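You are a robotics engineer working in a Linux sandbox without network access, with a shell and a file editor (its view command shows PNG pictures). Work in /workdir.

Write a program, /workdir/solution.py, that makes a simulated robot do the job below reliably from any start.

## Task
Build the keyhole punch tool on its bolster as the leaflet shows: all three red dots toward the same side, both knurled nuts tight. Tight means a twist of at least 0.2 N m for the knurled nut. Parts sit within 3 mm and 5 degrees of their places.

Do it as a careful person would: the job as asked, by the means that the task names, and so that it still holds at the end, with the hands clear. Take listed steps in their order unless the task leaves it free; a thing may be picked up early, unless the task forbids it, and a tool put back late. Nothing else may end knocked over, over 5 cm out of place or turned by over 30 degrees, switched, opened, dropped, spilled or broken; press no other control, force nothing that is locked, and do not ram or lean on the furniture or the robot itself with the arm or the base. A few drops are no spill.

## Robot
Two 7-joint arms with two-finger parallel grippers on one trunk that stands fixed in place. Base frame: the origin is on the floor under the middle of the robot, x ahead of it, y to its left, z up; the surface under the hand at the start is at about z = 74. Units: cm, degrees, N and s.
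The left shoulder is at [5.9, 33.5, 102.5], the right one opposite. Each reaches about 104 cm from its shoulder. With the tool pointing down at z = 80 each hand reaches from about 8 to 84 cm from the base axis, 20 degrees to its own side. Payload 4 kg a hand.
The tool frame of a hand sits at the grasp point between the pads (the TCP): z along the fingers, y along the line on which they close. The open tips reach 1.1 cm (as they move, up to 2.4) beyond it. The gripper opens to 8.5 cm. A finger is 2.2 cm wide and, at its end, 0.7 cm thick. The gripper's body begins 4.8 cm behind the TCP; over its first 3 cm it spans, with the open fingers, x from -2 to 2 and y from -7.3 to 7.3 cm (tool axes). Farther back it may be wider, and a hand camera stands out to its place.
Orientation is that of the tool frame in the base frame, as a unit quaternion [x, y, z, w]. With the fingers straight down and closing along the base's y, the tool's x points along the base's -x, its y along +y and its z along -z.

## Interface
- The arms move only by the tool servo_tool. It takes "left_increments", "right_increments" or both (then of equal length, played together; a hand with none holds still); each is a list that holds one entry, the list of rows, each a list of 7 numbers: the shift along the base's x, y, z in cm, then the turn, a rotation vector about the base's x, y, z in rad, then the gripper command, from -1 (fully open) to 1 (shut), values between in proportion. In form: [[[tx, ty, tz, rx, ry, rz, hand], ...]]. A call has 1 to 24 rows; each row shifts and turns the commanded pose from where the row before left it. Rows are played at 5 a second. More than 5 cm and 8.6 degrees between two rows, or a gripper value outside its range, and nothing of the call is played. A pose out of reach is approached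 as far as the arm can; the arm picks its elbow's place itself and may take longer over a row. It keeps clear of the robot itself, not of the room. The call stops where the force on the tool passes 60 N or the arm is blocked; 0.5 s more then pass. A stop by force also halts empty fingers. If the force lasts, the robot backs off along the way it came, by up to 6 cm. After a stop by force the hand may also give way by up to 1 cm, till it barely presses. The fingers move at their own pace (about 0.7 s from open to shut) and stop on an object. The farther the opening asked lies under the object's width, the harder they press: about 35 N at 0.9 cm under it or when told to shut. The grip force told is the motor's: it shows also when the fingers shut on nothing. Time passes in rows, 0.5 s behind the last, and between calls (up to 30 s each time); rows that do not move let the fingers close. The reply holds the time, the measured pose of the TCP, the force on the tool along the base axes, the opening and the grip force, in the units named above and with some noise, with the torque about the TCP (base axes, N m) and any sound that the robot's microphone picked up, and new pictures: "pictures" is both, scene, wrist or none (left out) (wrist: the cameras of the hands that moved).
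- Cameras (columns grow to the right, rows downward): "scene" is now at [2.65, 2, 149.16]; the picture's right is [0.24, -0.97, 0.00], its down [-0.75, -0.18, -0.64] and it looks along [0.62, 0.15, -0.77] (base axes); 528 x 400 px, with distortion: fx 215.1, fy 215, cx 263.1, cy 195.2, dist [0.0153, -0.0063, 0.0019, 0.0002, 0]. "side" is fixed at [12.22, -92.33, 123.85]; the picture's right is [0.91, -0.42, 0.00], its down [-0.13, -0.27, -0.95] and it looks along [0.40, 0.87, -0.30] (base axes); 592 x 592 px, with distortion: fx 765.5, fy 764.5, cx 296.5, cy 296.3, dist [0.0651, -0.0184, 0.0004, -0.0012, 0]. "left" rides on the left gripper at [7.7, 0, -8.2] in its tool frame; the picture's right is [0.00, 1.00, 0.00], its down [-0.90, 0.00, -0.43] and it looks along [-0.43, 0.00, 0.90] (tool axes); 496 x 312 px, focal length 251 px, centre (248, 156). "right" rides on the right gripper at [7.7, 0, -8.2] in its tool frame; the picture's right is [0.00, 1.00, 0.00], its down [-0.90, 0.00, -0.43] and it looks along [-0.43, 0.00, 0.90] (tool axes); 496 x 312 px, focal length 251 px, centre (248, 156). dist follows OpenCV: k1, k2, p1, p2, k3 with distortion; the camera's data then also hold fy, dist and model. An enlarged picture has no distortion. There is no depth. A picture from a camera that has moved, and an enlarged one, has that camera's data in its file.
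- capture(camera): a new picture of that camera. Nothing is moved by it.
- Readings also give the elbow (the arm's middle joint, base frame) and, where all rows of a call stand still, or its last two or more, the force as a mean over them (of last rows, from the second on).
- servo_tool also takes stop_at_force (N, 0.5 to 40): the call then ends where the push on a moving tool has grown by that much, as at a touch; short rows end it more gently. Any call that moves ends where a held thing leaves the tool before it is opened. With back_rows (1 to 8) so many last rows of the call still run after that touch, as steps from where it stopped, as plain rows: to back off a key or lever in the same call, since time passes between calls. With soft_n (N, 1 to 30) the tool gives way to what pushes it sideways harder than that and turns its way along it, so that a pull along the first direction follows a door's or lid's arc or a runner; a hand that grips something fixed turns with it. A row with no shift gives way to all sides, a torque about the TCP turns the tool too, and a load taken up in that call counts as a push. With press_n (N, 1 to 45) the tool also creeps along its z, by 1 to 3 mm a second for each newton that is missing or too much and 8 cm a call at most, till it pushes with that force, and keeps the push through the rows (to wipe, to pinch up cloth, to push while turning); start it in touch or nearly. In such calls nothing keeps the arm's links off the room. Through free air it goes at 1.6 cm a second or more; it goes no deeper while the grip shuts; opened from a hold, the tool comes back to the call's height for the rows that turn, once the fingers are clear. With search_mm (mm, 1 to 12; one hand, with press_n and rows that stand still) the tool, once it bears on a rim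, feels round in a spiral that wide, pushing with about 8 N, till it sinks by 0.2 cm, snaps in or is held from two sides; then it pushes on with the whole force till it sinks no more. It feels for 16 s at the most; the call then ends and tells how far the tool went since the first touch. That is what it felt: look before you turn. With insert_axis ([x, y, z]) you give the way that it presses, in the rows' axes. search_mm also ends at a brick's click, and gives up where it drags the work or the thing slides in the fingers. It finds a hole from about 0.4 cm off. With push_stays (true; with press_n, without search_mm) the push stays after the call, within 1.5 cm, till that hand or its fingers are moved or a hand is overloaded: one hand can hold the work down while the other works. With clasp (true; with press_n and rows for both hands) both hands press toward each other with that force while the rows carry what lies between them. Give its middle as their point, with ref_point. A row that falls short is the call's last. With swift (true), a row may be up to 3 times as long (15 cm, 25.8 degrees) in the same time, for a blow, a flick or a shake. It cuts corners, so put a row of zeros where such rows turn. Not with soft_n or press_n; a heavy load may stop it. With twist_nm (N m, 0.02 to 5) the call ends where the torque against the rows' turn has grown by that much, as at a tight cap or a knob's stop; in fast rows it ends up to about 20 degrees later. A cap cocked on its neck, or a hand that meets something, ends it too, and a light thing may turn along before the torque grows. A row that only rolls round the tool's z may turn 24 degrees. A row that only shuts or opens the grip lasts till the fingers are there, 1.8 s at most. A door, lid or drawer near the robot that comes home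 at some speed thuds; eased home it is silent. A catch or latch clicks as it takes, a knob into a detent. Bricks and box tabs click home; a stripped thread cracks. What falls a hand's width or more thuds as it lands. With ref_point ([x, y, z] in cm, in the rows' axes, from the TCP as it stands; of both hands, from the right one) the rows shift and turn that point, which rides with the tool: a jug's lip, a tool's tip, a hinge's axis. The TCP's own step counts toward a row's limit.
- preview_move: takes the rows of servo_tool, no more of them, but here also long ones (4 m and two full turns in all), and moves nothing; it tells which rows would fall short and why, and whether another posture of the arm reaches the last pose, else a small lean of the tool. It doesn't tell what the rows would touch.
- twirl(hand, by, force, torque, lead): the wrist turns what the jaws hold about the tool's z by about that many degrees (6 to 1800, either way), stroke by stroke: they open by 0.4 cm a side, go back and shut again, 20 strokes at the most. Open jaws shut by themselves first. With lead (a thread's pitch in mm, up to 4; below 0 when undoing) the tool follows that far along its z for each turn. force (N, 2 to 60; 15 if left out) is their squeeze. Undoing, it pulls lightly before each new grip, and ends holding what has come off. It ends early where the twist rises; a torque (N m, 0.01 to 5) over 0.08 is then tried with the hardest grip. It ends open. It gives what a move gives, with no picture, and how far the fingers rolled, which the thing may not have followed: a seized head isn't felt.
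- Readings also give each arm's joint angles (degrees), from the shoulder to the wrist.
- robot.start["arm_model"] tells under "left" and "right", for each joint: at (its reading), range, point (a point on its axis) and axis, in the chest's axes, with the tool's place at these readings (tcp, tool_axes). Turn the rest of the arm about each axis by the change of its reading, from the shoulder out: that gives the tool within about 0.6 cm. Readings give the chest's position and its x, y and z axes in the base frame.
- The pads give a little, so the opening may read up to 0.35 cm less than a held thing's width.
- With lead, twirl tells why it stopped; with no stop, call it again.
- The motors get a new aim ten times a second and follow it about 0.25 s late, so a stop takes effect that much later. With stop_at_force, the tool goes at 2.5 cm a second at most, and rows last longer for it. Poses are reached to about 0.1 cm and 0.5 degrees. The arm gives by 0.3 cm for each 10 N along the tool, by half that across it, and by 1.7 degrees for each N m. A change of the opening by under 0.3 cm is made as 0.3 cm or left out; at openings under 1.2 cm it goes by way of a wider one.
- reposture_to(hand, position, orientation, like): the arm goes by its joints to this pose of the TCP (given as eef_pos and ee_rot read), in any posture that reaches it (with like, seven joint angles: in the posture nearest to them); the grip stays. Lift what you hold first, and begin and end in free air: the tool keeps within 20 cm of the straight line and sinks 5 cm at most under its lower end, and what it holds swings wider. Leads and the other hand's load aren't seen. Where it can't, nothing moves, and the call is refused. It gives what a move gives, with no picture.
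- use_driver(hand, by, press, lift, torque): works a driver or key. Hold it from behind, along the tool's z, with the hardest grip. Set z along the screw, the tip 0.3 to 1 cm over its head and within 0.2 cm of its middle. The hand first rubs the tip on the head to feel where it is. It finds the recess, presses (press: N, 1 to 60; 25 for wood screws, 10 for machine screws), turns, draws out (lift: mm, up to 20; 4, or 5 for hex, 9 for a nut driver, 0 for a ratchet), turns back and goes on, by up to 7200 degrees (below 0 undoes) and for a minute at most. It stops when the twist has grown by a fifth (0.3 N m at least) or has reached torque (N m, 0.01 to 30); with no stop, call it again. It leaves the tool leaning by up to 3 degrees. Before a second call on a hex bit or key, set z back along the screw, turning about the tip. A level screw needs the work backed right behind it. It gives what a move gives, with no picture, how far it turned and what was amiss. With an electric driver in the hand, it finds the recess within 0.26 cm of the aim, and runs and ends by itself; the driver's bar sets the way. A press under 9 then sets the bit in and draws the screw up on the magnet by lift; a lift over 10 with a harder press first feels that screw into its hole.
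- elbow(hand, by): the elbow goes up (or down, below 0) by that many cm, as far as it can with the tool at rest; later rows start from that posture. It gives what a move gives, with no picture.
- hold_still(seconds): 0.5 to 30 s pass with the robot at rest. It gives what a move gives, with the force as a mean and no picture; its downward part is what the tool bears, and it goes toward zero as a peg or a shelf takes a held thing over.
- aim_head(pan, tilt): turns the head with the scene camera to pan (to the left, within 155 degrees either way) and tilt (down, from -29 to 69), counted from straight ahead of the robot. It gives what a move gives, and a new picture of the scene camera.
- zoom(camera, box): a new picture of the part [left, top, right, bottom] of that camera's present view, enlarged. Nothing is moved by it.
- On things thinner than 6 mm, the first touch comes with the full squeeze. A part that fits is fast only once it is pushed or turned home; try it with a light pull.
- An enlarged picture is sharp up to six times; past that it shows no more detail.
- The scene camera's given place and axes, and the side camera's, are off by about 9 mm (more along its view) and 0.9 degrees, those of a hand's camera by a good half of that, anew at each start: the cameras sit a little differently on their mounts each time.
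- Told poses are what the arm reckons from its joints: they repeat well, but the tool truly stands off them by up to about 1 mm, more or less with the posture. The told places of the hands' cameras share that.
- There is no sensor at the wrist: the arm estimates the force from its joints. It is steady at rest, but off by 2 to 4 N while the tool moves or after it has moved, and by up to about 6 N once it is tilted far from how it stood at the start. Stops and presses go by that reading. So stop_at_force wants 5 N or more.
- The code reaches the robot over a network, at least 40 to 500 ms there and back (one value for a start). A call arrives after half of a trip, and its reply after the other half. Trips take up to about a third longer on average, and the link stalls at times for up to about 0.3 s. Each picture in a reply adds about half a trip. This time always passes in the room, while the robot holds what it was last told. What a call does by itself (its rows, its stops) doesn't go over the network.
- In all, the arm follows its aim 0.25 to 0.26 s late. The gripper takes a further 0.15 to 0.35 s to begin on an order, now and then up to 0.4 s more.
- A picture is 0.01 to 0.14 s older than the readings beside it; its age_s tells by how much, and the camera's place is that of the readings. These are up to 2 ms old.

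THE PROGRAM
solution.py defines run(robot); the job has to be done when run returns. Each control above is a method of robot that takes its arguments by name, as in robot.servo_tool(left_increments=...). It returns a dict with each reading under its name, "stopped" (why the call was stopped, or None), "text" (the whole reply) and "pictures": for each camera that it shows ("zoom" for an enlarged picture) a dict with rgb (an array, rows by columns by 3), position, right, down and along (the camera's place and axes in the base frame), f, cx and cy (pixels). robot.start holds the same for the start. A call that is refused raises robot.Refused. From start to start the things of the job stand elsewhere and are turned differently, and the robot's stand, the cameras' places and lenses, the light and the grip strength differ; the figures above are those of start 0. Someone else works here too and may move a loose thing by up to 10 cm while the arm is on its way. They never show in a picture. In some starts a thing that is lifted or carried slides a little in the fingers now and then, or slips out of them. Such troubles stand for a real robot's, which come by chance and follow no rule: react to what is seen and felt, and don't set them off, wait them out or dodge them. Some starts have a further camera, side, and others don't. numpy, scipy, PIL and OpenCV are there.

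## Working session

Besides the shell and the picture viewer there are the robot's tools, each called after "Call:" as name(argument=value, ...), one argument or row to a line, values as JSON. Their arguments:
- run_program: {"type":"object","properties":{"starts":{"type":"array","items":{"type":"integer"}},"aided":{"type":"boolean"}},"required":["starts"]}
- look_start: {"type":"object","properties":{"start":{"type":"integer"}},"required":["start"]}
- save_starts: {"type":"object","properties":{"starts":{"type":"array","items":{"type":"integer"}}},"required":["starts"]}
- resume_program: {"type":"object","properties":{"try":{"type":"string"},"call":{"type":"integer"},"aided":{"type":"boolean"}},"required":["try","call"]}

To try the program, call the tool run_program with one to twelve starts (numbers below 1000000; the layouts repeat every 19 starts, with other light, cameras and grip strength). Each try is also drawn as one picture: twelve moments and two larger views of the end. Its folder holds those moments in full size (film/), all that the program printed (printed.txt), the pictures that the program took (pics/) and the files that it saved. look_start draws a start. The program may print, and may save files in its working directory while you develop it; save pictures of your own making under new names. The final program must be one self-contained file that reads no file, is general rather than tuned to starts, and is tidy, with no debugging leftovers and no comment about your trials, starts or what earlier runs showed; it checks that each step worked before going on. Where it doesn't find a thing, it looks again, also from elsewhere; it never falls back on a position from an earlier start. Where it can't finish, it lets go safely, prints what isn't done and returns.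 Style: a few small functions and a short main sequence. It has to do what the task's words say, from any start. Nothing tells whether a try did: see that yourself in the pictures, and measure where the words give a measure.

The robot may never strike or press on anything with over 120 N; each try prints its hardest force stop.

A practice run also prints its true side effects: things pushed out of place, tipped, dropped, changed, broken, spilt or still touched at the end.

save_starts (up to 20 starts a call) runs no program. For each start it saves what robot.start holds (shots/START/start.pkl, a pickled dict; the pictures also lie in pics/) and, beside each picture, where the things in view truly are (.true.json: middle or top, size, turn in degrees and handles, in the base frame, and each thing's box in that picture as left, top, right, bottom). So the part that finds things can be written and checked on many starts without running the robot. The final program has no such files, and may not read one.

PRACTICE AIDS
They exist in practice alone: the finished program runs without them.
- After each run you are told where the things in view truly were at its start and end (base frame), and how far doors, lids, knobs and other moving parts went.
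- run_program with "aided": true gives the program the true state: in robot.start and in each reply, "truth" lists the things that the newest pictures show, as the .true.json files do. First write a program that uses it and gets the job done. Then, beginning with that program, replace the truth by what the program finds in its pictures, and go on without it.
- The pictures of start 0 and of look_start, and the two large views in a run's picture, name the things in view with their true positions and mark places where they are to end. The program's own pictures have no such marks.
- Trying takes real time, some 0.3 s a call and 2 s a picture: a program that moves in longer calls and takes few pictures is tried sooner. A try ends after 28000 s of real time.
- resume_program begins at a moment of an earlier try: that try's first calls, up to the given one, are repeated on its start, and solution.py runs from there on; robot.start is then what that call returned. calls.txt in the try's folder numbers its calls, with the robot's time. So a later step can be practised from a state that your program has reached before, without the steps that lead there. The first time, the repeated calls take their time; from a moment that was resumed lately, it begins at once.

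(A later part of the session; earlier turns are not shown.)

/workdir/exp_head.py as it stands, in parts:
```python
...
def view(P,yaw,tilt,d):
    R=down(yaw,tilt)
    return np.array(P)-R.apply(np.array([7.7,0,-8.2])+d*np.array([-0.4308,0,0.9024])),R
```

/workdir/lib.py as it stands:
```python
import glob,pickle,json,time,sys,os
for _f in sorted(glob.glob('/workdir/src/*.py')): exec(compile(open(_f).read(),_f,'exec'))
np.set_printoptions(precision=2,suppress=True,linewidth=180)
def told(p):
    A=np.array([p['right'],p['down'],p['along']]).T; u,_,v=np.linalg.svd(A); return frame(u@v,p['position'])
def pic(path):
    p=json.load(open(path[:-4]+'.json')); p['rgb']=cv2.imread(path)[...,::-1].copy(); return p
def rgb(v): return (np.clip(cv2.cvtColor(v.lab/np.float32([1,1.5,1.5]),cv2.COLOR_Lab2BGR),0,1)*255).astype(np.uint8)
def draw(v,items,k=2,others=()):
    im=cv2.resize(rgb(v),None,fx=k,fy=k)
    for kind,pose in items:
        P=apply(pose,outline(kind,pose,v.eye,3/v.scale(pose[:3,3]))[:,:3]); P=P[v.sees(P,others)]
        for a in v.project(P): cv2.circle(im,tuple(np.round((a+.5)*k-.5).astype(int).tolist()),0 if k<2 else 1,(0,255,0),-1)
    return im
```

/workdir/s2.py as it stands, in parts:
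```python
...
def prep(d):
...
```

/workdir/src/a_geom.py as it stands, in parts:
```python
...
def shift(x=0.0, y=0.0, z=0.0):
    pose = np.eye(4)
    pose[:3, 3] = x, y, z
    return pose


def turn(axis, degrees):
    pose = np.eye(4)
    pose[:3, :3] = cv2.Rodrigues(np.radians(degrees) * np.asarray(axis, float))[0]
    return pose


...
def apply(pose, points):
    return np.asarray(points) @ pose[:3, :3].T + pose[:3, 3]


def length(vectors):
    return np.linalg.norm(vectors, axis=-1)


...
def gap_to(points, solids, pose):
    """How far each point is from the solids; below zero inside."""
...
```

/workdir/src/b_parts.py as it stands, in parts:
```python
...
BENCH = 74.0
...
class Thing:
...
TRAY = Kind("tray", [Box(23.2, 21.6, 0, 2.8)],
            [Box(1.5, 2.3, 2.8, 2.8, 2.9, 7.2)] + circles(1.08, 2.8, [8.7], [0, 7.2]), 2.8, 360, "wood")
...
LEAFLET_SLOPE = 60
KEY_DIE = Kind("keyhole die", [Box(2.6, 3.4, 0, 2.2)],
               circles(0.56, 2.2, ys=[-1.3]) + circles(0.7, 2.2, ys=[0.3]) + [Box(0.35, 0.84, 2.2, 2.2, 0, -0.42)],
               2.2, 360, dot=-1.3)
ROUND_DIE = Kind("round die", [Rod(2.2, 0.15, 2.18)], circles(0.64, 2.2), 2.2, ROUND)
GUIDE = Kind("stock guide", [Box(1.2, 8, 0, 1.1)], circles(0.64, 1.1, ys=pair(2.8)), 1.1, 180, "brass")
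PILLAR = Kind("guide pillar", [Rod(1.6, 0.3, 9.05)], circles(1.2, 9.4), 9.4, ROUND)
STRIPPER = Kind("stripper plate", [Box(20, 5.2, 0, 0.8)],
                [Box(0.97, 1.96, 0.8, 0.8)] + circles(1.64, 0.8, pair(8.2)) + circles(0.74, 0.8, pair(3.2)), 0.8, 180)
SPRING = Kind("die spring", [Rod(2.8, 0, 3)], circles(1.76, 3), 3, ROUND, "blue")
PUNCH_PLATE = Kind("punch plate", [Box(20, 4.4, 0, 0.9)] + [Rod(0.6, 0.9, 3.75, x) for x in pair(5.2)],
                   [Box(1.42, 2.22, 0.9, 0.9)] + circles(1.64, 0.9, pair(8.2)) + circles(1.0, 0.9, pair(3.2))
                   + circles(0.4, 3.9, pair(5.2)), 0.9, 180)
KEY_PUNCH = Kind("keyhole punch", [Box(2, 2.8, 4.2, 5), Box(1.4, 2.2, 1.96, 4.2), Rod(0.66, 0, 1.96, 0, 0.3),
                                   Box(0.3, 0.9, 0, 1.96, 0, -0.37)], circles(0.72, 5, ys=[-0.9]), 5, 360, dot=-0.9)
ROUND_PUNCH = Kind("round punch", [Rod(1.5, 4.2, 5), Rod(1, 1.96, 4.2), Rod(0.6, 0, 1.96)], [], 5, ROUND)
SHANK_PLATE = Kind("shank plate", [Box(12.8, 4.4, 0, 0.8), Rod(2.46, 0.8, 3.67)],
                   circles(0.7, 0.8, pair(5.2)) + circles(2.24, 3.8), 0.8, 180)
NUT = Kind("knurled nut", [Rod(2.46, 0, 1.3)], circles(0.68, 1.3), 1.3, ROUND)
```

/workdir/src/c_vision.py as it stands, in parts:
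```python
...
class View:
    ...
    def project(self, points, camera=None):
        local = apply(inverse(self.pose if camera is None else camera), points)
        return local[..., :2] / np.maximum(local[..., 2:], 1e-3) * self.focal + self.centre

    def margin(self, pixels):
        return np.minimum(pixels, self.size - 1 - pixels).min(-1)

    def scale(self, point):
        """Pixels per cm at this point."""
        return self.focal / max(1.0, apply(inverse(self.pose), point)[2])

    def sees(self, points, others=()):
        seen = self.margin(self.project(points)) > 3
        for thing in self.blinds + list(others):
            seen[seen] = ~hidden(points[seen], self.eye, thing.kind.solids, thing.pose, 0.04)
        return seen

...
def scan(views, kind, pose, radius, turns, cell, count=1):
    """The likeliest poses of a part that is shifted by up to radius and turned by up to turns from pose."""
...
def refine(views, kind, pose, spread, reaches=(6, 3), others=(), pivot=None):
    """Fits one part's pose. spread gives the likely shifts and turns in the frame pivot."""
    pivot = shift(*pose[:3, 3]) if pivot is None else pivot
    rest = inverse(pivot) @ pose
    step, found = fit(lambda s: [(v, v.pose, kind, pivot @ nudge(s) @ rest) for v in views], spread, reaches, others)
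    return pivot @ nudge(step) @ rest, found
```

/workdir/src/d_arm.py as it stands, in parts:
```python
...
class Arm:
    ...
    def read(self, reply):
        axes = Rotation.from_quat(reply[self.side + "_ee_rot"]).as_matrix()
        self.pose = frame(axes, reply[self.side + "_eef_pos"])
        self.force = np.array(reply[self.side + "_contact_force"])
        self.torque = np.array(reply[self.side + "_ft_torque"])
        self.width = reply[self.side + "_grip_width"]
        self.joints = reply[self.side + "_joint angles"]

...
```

View /workdir/pics/m.png

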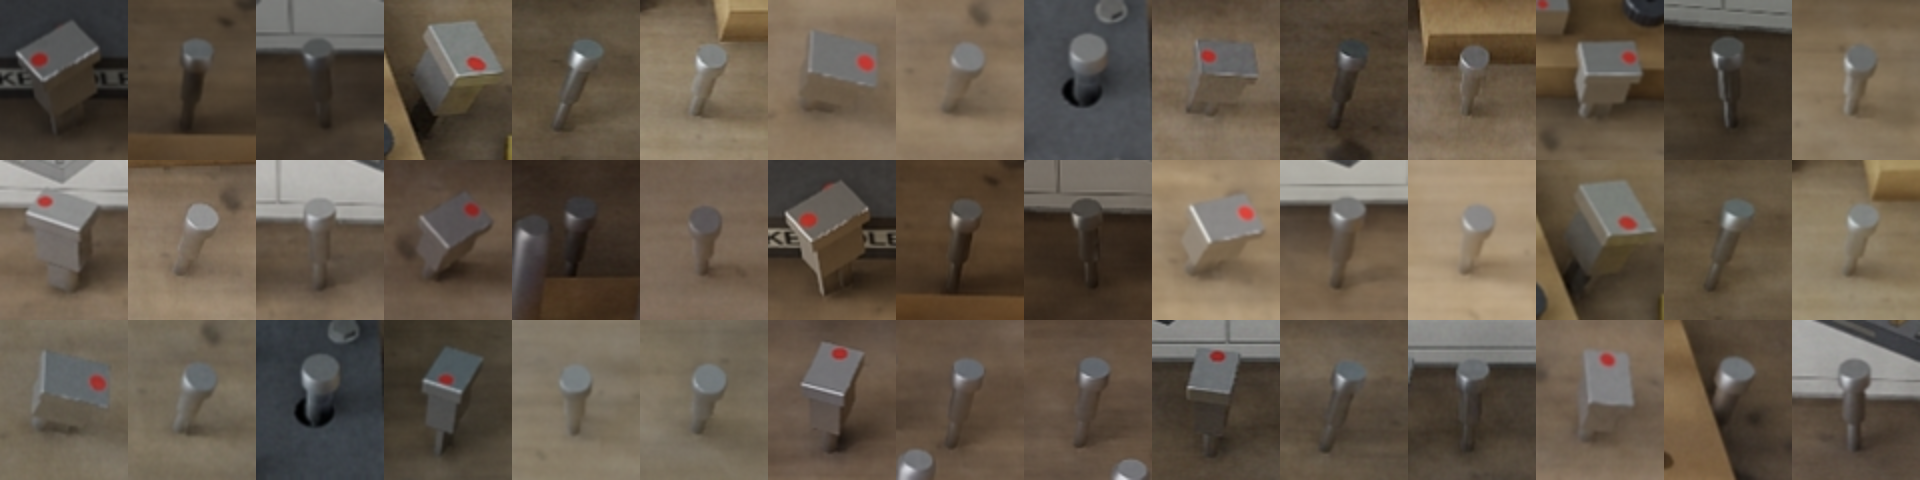

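```bash
cd /workdir; cat >> src/c_vision.py <<'E'

def colour_at(views, points, others=()):
    """The typical colour (L, a, b) of those points that are in sight, or None."""
    shown = [(view, points[view.sees(points, others)]) for view in views]
    colours = [view.colours(seen) for view, seen in shown if len(seen)]
    return np.median(np.vstack(colours), 0) if colours else None


def redness(views, kind, pose, others=()):
    """How much redder the place of the part's dot is than the place opposite; 0 if they are out of sight."""
    spot = np.array([[0, 0, 0], [0.1, 0, 0], [-0.1, 0, 0], [0, 0.1, 0], [0, -0.1, 0]])
    here, there = (colour_at(views, apply(pose, spot + (0, y, kind.face)), others) for y in (kind.dot, -kind.dot))
    return (0 if here is None else here[1]) - (0 if there is None else there[1])


def colour_fits(views, kind, pose, others):
    hull = apply(pose, kind.hull)
    top = hull[abs(hull[:, 2] - apply(pose, kind.face * Z)[2]) < 0.4] if pose[2, 2] > 0.9 else hull
    colour = colour_at(views, top + 0.3 * (top.mean(0) - top), others)
    low, high = {"grey": (-15, 7.5), "brass": (14, 99), "blue": (-99, -8), "wood": (6, 99)}[kind.colour]
    return colour is not None and low < colour[2] < high


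def search(views, kind, rests, radius, others, count=1):
    """The best matches, as (pose, share of edges found), for a part within radius of any of the poses rests."""
    cell = max(np.clip(0.08 * np.sqrt(kind.radius), 0.1, 0.3), 0.9 / views[0].scale(rests[0][:3, 3]))
    slender = kind.height > 2 * kind.radius
    starts = []
    for rest in rests:
        if slender and rest[2, 2] > 0.9 and radius > 4:
            offsets = np.linspace(3.5 - radius, radius - 3.5, int(np.ceil(radius / 3.5)))
            for patch in (shift(x, y) @ rest for x in offsets for y in offsets):
                near = [v for v in views if v.margin(v.project(apply(patch, kind.face * Z))) > -25]
                starts += scan(near, kind, patch, 3.6, 180, cell, 3) if near else []
        else:
            starts += scan(views, kind, rest, radius, 180, cell, 3 * count + int(radius / kind.radius))
    if kind.dot:
        starts += [pose @ turn(Z, 180) for pose in starts]
    found = [refine(views, kind, pose, [1, 1, 0.2, 0.5, 0.5, 5], (5, 3), others)
             for pose in starts if colour_fits(views, kind, pose, others)]
    if kind.dot:
        found = [(pose, share * np.interp(redness(views, kind, pose, others), [-10, 12], [0.4, 1]))
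                 if pose[2, 2] > 0.9 else (pose, share) for pose, share in found]
    best = []
    for pose, share in sorted(found, key=lambda item: -item[1]):
        middle = apply(pose, kind.hull.mean(0))
        if all(gap_to(middle, kind.solids, other) > 0.5 for other, _ in best):
            best.append((pose, share))
    return best[:count]

E
python3 - <<'E'
s=open('/workdir/src/c_vision.py').read()
s=s.replace("slender = kind.height > 2 * kind.radius","slender = kind.height > 4 * kind.radius")
open('/workdir/src/c_vision.py','w').write(s)
E
cat > s3.py <<'E'
from s2 import *
for d in sorted(glob.glob('runs/00[67]*')):
    s,V,TT,big,err=prep(d); t0=time.time(); out=f'{s}:'
    bol=big[-1]
    lf=shift(25,-8,0)@shift(*bol.place)@turn(Z,-90)@turn(X,LEAFLET_SLOPE)
    known=[bol]
    for kind,n in[(TRAY,1),(PILLAR,2),(SPRING,2),(KEY_DIE,1),(NUT,2),(ROUND_DIE,2),(PUNCH_PLATE,1),(STRIPPER,1),(SHANK_PLATE,1),(GUIDE,2),(KEY_PUNCH,1),(ROUND_PUNCH,2)]:
        ontray=kind in(PILLAR,SPRING,KEY_DIE,NUT,ROUND_DIE)
        rest=shift(*known[1].place)@shift(0,0,.3 if kind is PILLAR else 2.8) if ontray else shift(58,0,BENCH)
        R=search(V,kind,[rest],11 if ontray else 60,known,n+1)
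        tr=[t for t in TT+big if t.kind is kind]
        out+=f' {kind.name.split()[0][:2]}{kind.name.split()[-1][:3]}['+' '.join(f'{sc:.2f}'[1:]+('' if min(length((p[:3,3]-t.place)[:2]) for t in tr)<.6 else 'x') for p,sc in R)+']'
        known+=[Thing(kind,p) for p,_ in R[:n]]
    print(out,round(time.time()-t0),flush=True)
E
python3 s3.py
```

```text
0: trtra[.91 .16x] gupil[.62 .53 .38x] dispr[.87 .86 .38x] kedie[.75 .23x] knnut[.87x .86 .60x] rodie[.76 .73 .54x] pupla[.84 .46x] stpla[.92 .17x] shpla[.77 .45x] stgui[.90 .82] kepun[.62 .28x] ropun[.70 .55 .55x] 37
13: trtra[.74 .50x] gupil[.47 .39 .33x] dispr[.84 .84 .39x] kedie[.82 .21x] knnut[.88 .83x .59x] rodie[.79 .79 .48x] pupla[.80 .35x] stpla[.77 .34x] shpla[.76 .40x] stgui[.88 .87 .30x] kepun[.61 .39x] ropun[.61 .61x .54] 32
17: trtra[.83 .37x] gupil[.59 .45 .33x] dispr[.86 .82 .38x] kedie[.81 .23x] knnut[.87x .87 .64x] rodie[.79 .79 .50x] pupla[.82 .39x] stpla[.94 .35x] shpla[.83] stgui[.88 .87] kepun[.58 .33x] ropun[.75 .59 .57x] 32
1: trtra[.77 .42x] gupil[.55 .47 .31x] dispr[.86 .85 .35x] kedie[.76 .20x] knnut[.80 .78x .60x] rodie[.76 .73 .46x] pupla[.78 .36x] stpla[.90] shpla[.68 .46x] stgui[.86 .85] kepun[.55 .28x] ropun[.59 .56 .47x] 31
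10: trtra[.80 .39x] gupil[.63 .48 .42x] dispr[.85 .84 .41x] kedie[.84] knnut[.86 .80x .64x] rodie[.81 .77 .57x] pupla[.73 .49x] stpla[.93] shpla[.78] stgui[.81 .68] kepun[.71 .33x] ropun[.69 .68 .53x] 31
11: trtra[.72 .40x] gupil[.57 .47 .37x] dispr[.85 .85 .39x] kedie[.78 .25x] knnut[.89 .88x .66x] rodie[.82 .79 .53x] pupla[.82 .25x] stpla[.90] shpla[.86] stgui[.86 .81] kepun[.57 .31x] ropun[.55x .54 .54x] 30
12: trtra[.78 .38x] gupil[.55 .44 .42x] dispr[.82 .82 .37x] kedie[.74 .20x] knnut[.81 .78x .68x] rodie[.81 .80 .57x] pupla[.75 .28x] stpla[.94] shpla[.76] stgui[.76 .70] kepun[.64 .30x] ropun[.60x .60 .57x] 37
19: trtra[.94 .22x] gupil[.63 .62 .40x] dispr[.89 .89 .40x] kedie[.85] knnut[.88 .84x .58x] rodie[.81 .78 .58x] pupla[.81 .47x] stpla[.95] shpla[.74] stgui[.92 .83] kepun[.69 .32x] ropun[.65 .56x .55x] 29
2: trtra[.81 .43x] gupil[.47 .43 .40x] dispr[.83 .81 .38x] kedie[.85 .25x] knnut[.87 .83x .66x] rodie[.84 .82 .61x] pupla[.84 .36x] stpla[.95 .44x] shpla[.80 .42x] stgui[.81 .76] kepun[.61 .40x] ropun[.67 .65x .61] 36
32: trtra[.74 .47x] gupil[.40 .38 .32x] dispr[.83 .81 .38x] kedie[.82 .24x] knnut[.86 .84x .61x] rodie[.79 .77 .50x] pupla[.83 .38x] stpla[.84 .41x] shpla[.78 .28x] stgui[.88 .87 .29x] kepun[.59 .38x] ropun[.60 .58 .54x] 34
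36: trtra[.80 .38x] gupil[.60 .44 .32x] dispr[.83 .82 .39x] kedie[.78 .25x] knnut[.82 .78x .63x] rodie[.76 .75 .54x] pupla[.75 .39x] stpla[.93] shpla[.75] stgui[.87 .82] kepun[.58 .31x] ropun[.69 .59x .59] 39
4: trtra[.87 .32x] gupil[.65 .52 .40x] dispr[.85 .85 .36x] kedie[.72 .22x] knnut[.87 .86x .66x] rodie[.82 .82 .53x] pupla[.81 .38x] stpla[.95] shpla[.73 .47x] stgui[.80 .80] kepun[.69 .45x] ropun[.70x .70x .69] 36
6: trtra[.81 .29x] gupil[.56 .52 .37x] dispr[.87 .87 .41x] kedie[.83 .24x] knnut[.91 .88x .61x] rodie[.83 .80 .55x] pupla[.87 .49x] stpla[.95] shpla[.84 .45x] stgui[.90 .88] kepun[.74 .36x] ropun[.69x .69x .60] 37
7: trtra[.70 .37x] gupil[.55 .43 .33x] dispr[.86 .85 .40x] kedie[.82 .20x] knnut[.87 .87x .67x] rodie[.79 .78 .52x] pupla[.75 .42x] stpla[.89 .19x] shpla[.79 .28x] stgui[.89 .82] kepun[.57 .31x] ropun[.55x .54 .53x] 31
9: trtra[.75 .35x] gupil[.57 .43 .34x] dispr[.84 .82 .38x] kedie[.75 .22x] knnut[.85 .83x .63x] rodie[.78 .77 .50x] pupla[.80 .35x] stpla[.92] shpla[.75 .16x] stgui[.80 .80] kepun[.57 .31x] ropun[.63 .57 .57x] 35
```

```bash
cd /workdir; ls; cat build.sh; ls runs dev src
```

```text
all_truth.txt
build.sh
dev
exp_head.py
lib.py
m1.pkl
m1.py
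m2.pkl
m2.py
m3.py
m4.py
meas.py
mont.py
mosaic.py
pics
runs
s1.py
s2.py
s3.py
shots
solution.py
src
start0
t1.py
t2.py
#!/bin/bash
# build.sh [dev files...]
cd /workdir; cat src/*.py "$@" > solution.py; python3 -c "import ast;ast.parse(open('solution.py').read())"
dev:
survey_only.py

runs:
002_start16
003_start16
004_start16
005_start16
006_start0
006_start13
006_start17
007_start1
007_start10
007_start11
007_start12
007_start19
007_start2
007_start32
007_start36
007_start4
007_start6
007_start7
007_start9

src:
a_geom.py
b_parts.py
c_vision.py
d_arm.py
```

```bash
cd /workdir; cat src/a_geom.py src/b_parts.py
```

```text
"""Builds the keyhole punch tool on its bolster, step by step as the leaflet shows.

Lengths are in cm and angles in degrees. A pose is a 4x4 matrix in the base frame. Parts are found
by laying the edges of their models over the pictures, on the bench and again in the fingers.
"""
import itertools
from dataclasses import dataclass

import cv2
import numpy as np
from scipy import fft, ndimage
from scipy.spatial.transform import Rotation

# ---------------------------------------------------------------- poses

X, Y, Z = np.eye(3)


def shift(x=0.0, y=0.0, z=0.0):
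    pose = np.eye(4)
    pose[:3, 3] = x, y, z
    return pose


def turn(axis, degrees):
    pose = np.eye(4)
    pose[:3, :3] = cv2.Rodrigues(np.radians(degrees) * np.asarray(axis, float))[0]
    return pose


def frame(axes, origin):
    pose = shift(*origin)
    pose[:3, :3] = axes
    return pose


def nudge(step):
    """The pose for a small step: a shift and a rotation vector."""
    return shift(*step[:3]) @ turn(step[3:], 1)


def inverse(pose):
    return frame(pose[:3, :3].T, -pose[:3, :3].T @ pose[:3, 3])


def apply(pose, points):
    return np.asarray(points) @ pose[:3, :3].T + pose[:3, 3]


def length(vectors):
    return np.linalg.norm(vectors, axis=-1)


def unit(vectors):
    return vectors / np.maximum(length(vectors), 1e-9)[..., None]


def rotation_between(a, b):
    return Rotation.from_matrix(b[:3, :3] @ a[:3, :3].T).as_rotvec(degrees=True)


def bearing(vector):
    return np.degrees(np.arctan2(vector[1], vector[0]))


def wrapped(degrees):
    return (degrees + 180) % 360 - 180


# ---------------------------------------------------------------- shapes


def segment(a, b, gap):
    """Rows of a point and a direction along a straight edge."""
    a, b = np.asarray(a, float), np.asarray(b, float)
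    count = max(1, int(length(b - a) / gap))
    points = a + (np.arange(count)[:, None] + 0.5) / count * (b - a)
    return np.hstack([points, np.tile(unit(b - a), (count, 1))])


def slab(start, way, low, high):
    """Where rays enter and leave the space between two parallel planes."""
    way = np.where(abs(way) < 1e-9, 1e-9, way)
    a, b = (low - start) / way, (high - start) / way
    return np.minimum(a, b), np.maximum(a, b)


@dataclass
class Box:
    """An upright block; without height it is a rectangle drawn on a face."""
    dx: float
    dy: float
    z0: float
    z1: float
    x: float = 0.0
    y: float = 0.0

    def edges(self, eye, gap):
        corners = [(self.x + i * self.dx / 2, self.y + j * self.dy / 2)
                   for i, j in ((-1, -1), (1, -1), (1, 1), (-1, 1))]
        lines = [((*corners[i - 1], z), (*corners[i], z)) for i in range(4) for z in sorted({self.z0, self.z1})]
        lines += [((*c, self.z0), (*c, self.z1)) for c in corners if self.z1 > self.z0]
        return np.vstack([segment(a, b, gap) for a, b in lines])

    def crossing(self, start, way, grow):
        half = np.array([self.dx, self.dy]) / 2 + grow
        enter, leave = slab(start[:, :2] - (self.x, self.y), way[:, :2], -half, half)
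        return enter.max(1), leave.min(1)

    def side_gap(self, points):
        over = abs(points[..., :2] - (self.x, self.y)) - (self.dx / 2, self.dy / 2)
        return length(np.maximum(over, 0)) + np.minimum(over.max(-1), 0)


@dataclass
class Rod:
    """An upright cylinder; without height it is a circle drawn on a face."""
    diameter: float
    z0: float
    z1: float
    x: float = 0.0
    y: float = 0.0

    def edges(self, eye, gap):
        radius, middle = self.diameter / 2, np.array([self.x, self.y, 0])
        angle = np.linspace(0, 2 * np.pi, max(10, int(np.pi * self.diameter / gap)), endpoint=False)
        out = np.stack([np.cos(angle), np.sin(angle), 0 * angle], 1)
        rows = [np.hstack([middle + radius * out + z * Z, np.cross(Z, out)]) for z in sorted({self.z0, self.z1})]
        toward = (eye - middle) * (1, 1, 0)
        if self.z1 > self.z0 and length(toward) > 1.2 * radius:
            for sign in (-1, 1):
                spread = sign * np.degrees(np.arccos(radius / length(toward)))
                foot = middle + radius * apply(turn(Z, spread), unit(toward))
                rows.append(segment(foot + self.z0 * Z, foot + self.z1 * Z, gap))
        return np.vstack(rows)

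    def crossing(self, start, way, grow):
        start, way = start[:, :2] - (self.x, self.y), way[:, :2]
        a, b = np.maximum((way ** 2).sum(1), 1e-9), (start * way).sum(1)
        square = b * b - a * ((start ** 2).sum(1) - (self.diameter / 2 + grow) ** 2)
        root = np.sign(square) * np.sqrt(abs(square))
        return (-b - root) / a, (-b + root) / a

    def side_gap(self, points):
        return length(points[..., :2] - (self.x, self.y)) - self.diameter / 2


def hidden(points, eye, solids, pose, grow):
    """Which points lie behind or in the solids, as seen from the eye."""
    start = apply(inverse(pose), points)
    way = apply(inverse(pose), eye) - start
    behind = np.zeros(len(points), bool)
    for solid in solids:
        enter, leave = solid.crossing(start, way, grow)
        low, high = slab(start[:, 2], way[:, 2], solid.z0 - grow, solid.z1 + grow)
        behind |= np.maximum(np.maximum(enter, low), 0) < np.minimum(np.minimum(leave, high), 1)
    return behind


def gap_to(points, solids, pose):
    """How far each point is from the solids; below zero inside."""
    local = apply(inverse(pose), points)
    gaps = []
    for solid in solids:
        side, rise = solid.side_gap(local), np.maximum(solid.z0 - local[..., 2], local[..., 2] - solid.z1)
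        gaps.append(np.hypot(np.maximum(side, 0), np.maximum(rise, 0)) + np.minimum(np.maximum(side, rise), 0))
    return np.min(gaps, 0)


# ---------------------------------------------------------------- the kit

BENCH = 74.0
BOTH = (-1, 1)
ROUND = 0


def circles(diameter, z, xs=(0,), ys=(0,)):
    return [Rod(diameter, z, z, x, y) for x in xs for y in ys]


def pair(offset):
    return -offset, offset


@dataclass(eq=False)
class Kind:
    """The model of a part, with its origin in the middle of its foot."""
    name: str
    solids: list
    marks: list
    face: float          # height of the top face by which it is recognised
    period: int          # the turn after which it looks the same again
    colour: str = "grey"
    dot: float = 0.0     # y of its red dot

    @property
    def height(self):
        return max(shape.z1 for shape in self.solids + self.marks)

    @property
    def hull(self):
        return np.vstack([solid.edges(100 * X, 0.7)[:, :3] for solid in self.solids])

    @property
    def radius(self):
        return length(self.hull[:, :2]).max()


@dataclass(eq=False)
class Thing:
    kind: Kind
    pose: np.ndarray
    fitted: bool = False

    @property
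    def place(self):
        return self.pose[:3, 3]


PINS = [Rod(0.6, 2.8, 3.58, x, y) for x in pair(5.2) for y in pair(2.8)]
BOLSTER = Kind("bolster", [Box(22, 11, 0, 2.8)] + PINS,
               [Box(2.63, 3.43, 2.8, 2.8)] + circles(2.22, 2.8, pair(3.2)) + circles(1.6, 2.8, pair(8.2))
               + circles(1.0, 2.8, ys=[-4.2]), 2.8, 360, dot=-4.2)
TRAY = Kind("tray", [Box(23.2, 21.6, 0, 2.8)],
            [Box(1.5, 2.3, 2.8, 2.8, 2.9, 7.2)] + circles(1.08, 2.8, [8.7], [0, 7.2]), 2.8, 360, "wood")
LEAFLET = Kind("leaflet", [Box(42.4, 30.3, 0, 0.3, 0, 15.15)], [], 0.3, 360)
LEAFLET_SLOPE = 60
KEY_DIE = Kind("keyhole die", [Box(2.6, 3.4, 0, 2.2)],
               circles(0.56, 2.2, ys=[-1.3]) + circles(0.7, 2.2, ys=[0.3]) + [Box(0.35, 0.84, 2.2, 2.2, 0, -0.42)],
               2.2, 360, dot=-1.3)
ROUND_DIE = Kind("round die", [Rod(2.2, 0.15, 2.18)], circles(0.64, 2.2), 2.2, ROUND)
GUIDE = Kind("stock guide", [Box(1.2, 8, 0, 1.1)], circles(0.64, 1.1, ys=pair(2.8)), 1.1, 180, "brass")
PILLAR = Kind("guide pillar", [Rod(1.6, 0.3, 9.05)], circles(1.2, 9.4), 9.4, ROUND)
STRIPPER = Kind("stripper plate", [Box(20, 5.2, 0, 0.8)],
                [Box(0.97, 1.96, 0.8, 0.8)] + circles(1.64, 0.8, pair(8.2)) + circles(0.74, 0.8, pair(3.2)), 0.8, 180)
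SPRING = Kind("die spring", [Rod(2.8, 0, 3)], circles(1.76, 3), 3, ROUND, "blue")
PUNCH_PLATE = Kind("punch plate", [Box(20, 4.4, 0, 0.9)] + [Rod(0.6, 0.9, 3.75, x) for x in pair(5.2)],
                   [Box(1.42, 2.22, 0.9, 0.9)] + circles(1.64, 0.9, pair(8.2)) + circles(1.0, 0.9, pair(3.2))
                   + circles(0.4, 3.9, pair(5.2)), 0.9, 180)
KEY_PUNCH = Kind("keyhole punch", [Box(2, 2.8, 4.2, 5), Box(1.4, 2.2, 1.96, 4.2), Rod(0.66, 0, 1.96, 0, 0.3),
                                   Box(0.3, 0.9, 0, 1.96, 0, -0.37)], circles(0.72, 5, ys=[-0.9]), 5, 360, dot=-0.9)
ROUND_PUNCH = Kind("round punch", [Rod(1.5, 4.2, 5), Rod(1, 1.96, 4.2), Rod(0.6, 0, 1.96)], [], 5, ROUND)
SHANK_PLATE = Kind("shank plate", [Box(12.8, 4.4, 0, 0.8), Rod(2.46, 0.8, 3.67)],
                   circles(0.7, 0.8, pair(5.2)) + circles(2.24, 3.8), 0.8, 180)
NUT = Kind("knurled nut", [Rod(2.46, 0, 1.3)], circles(0.68, 1.3), 1.3, ROUND)
```

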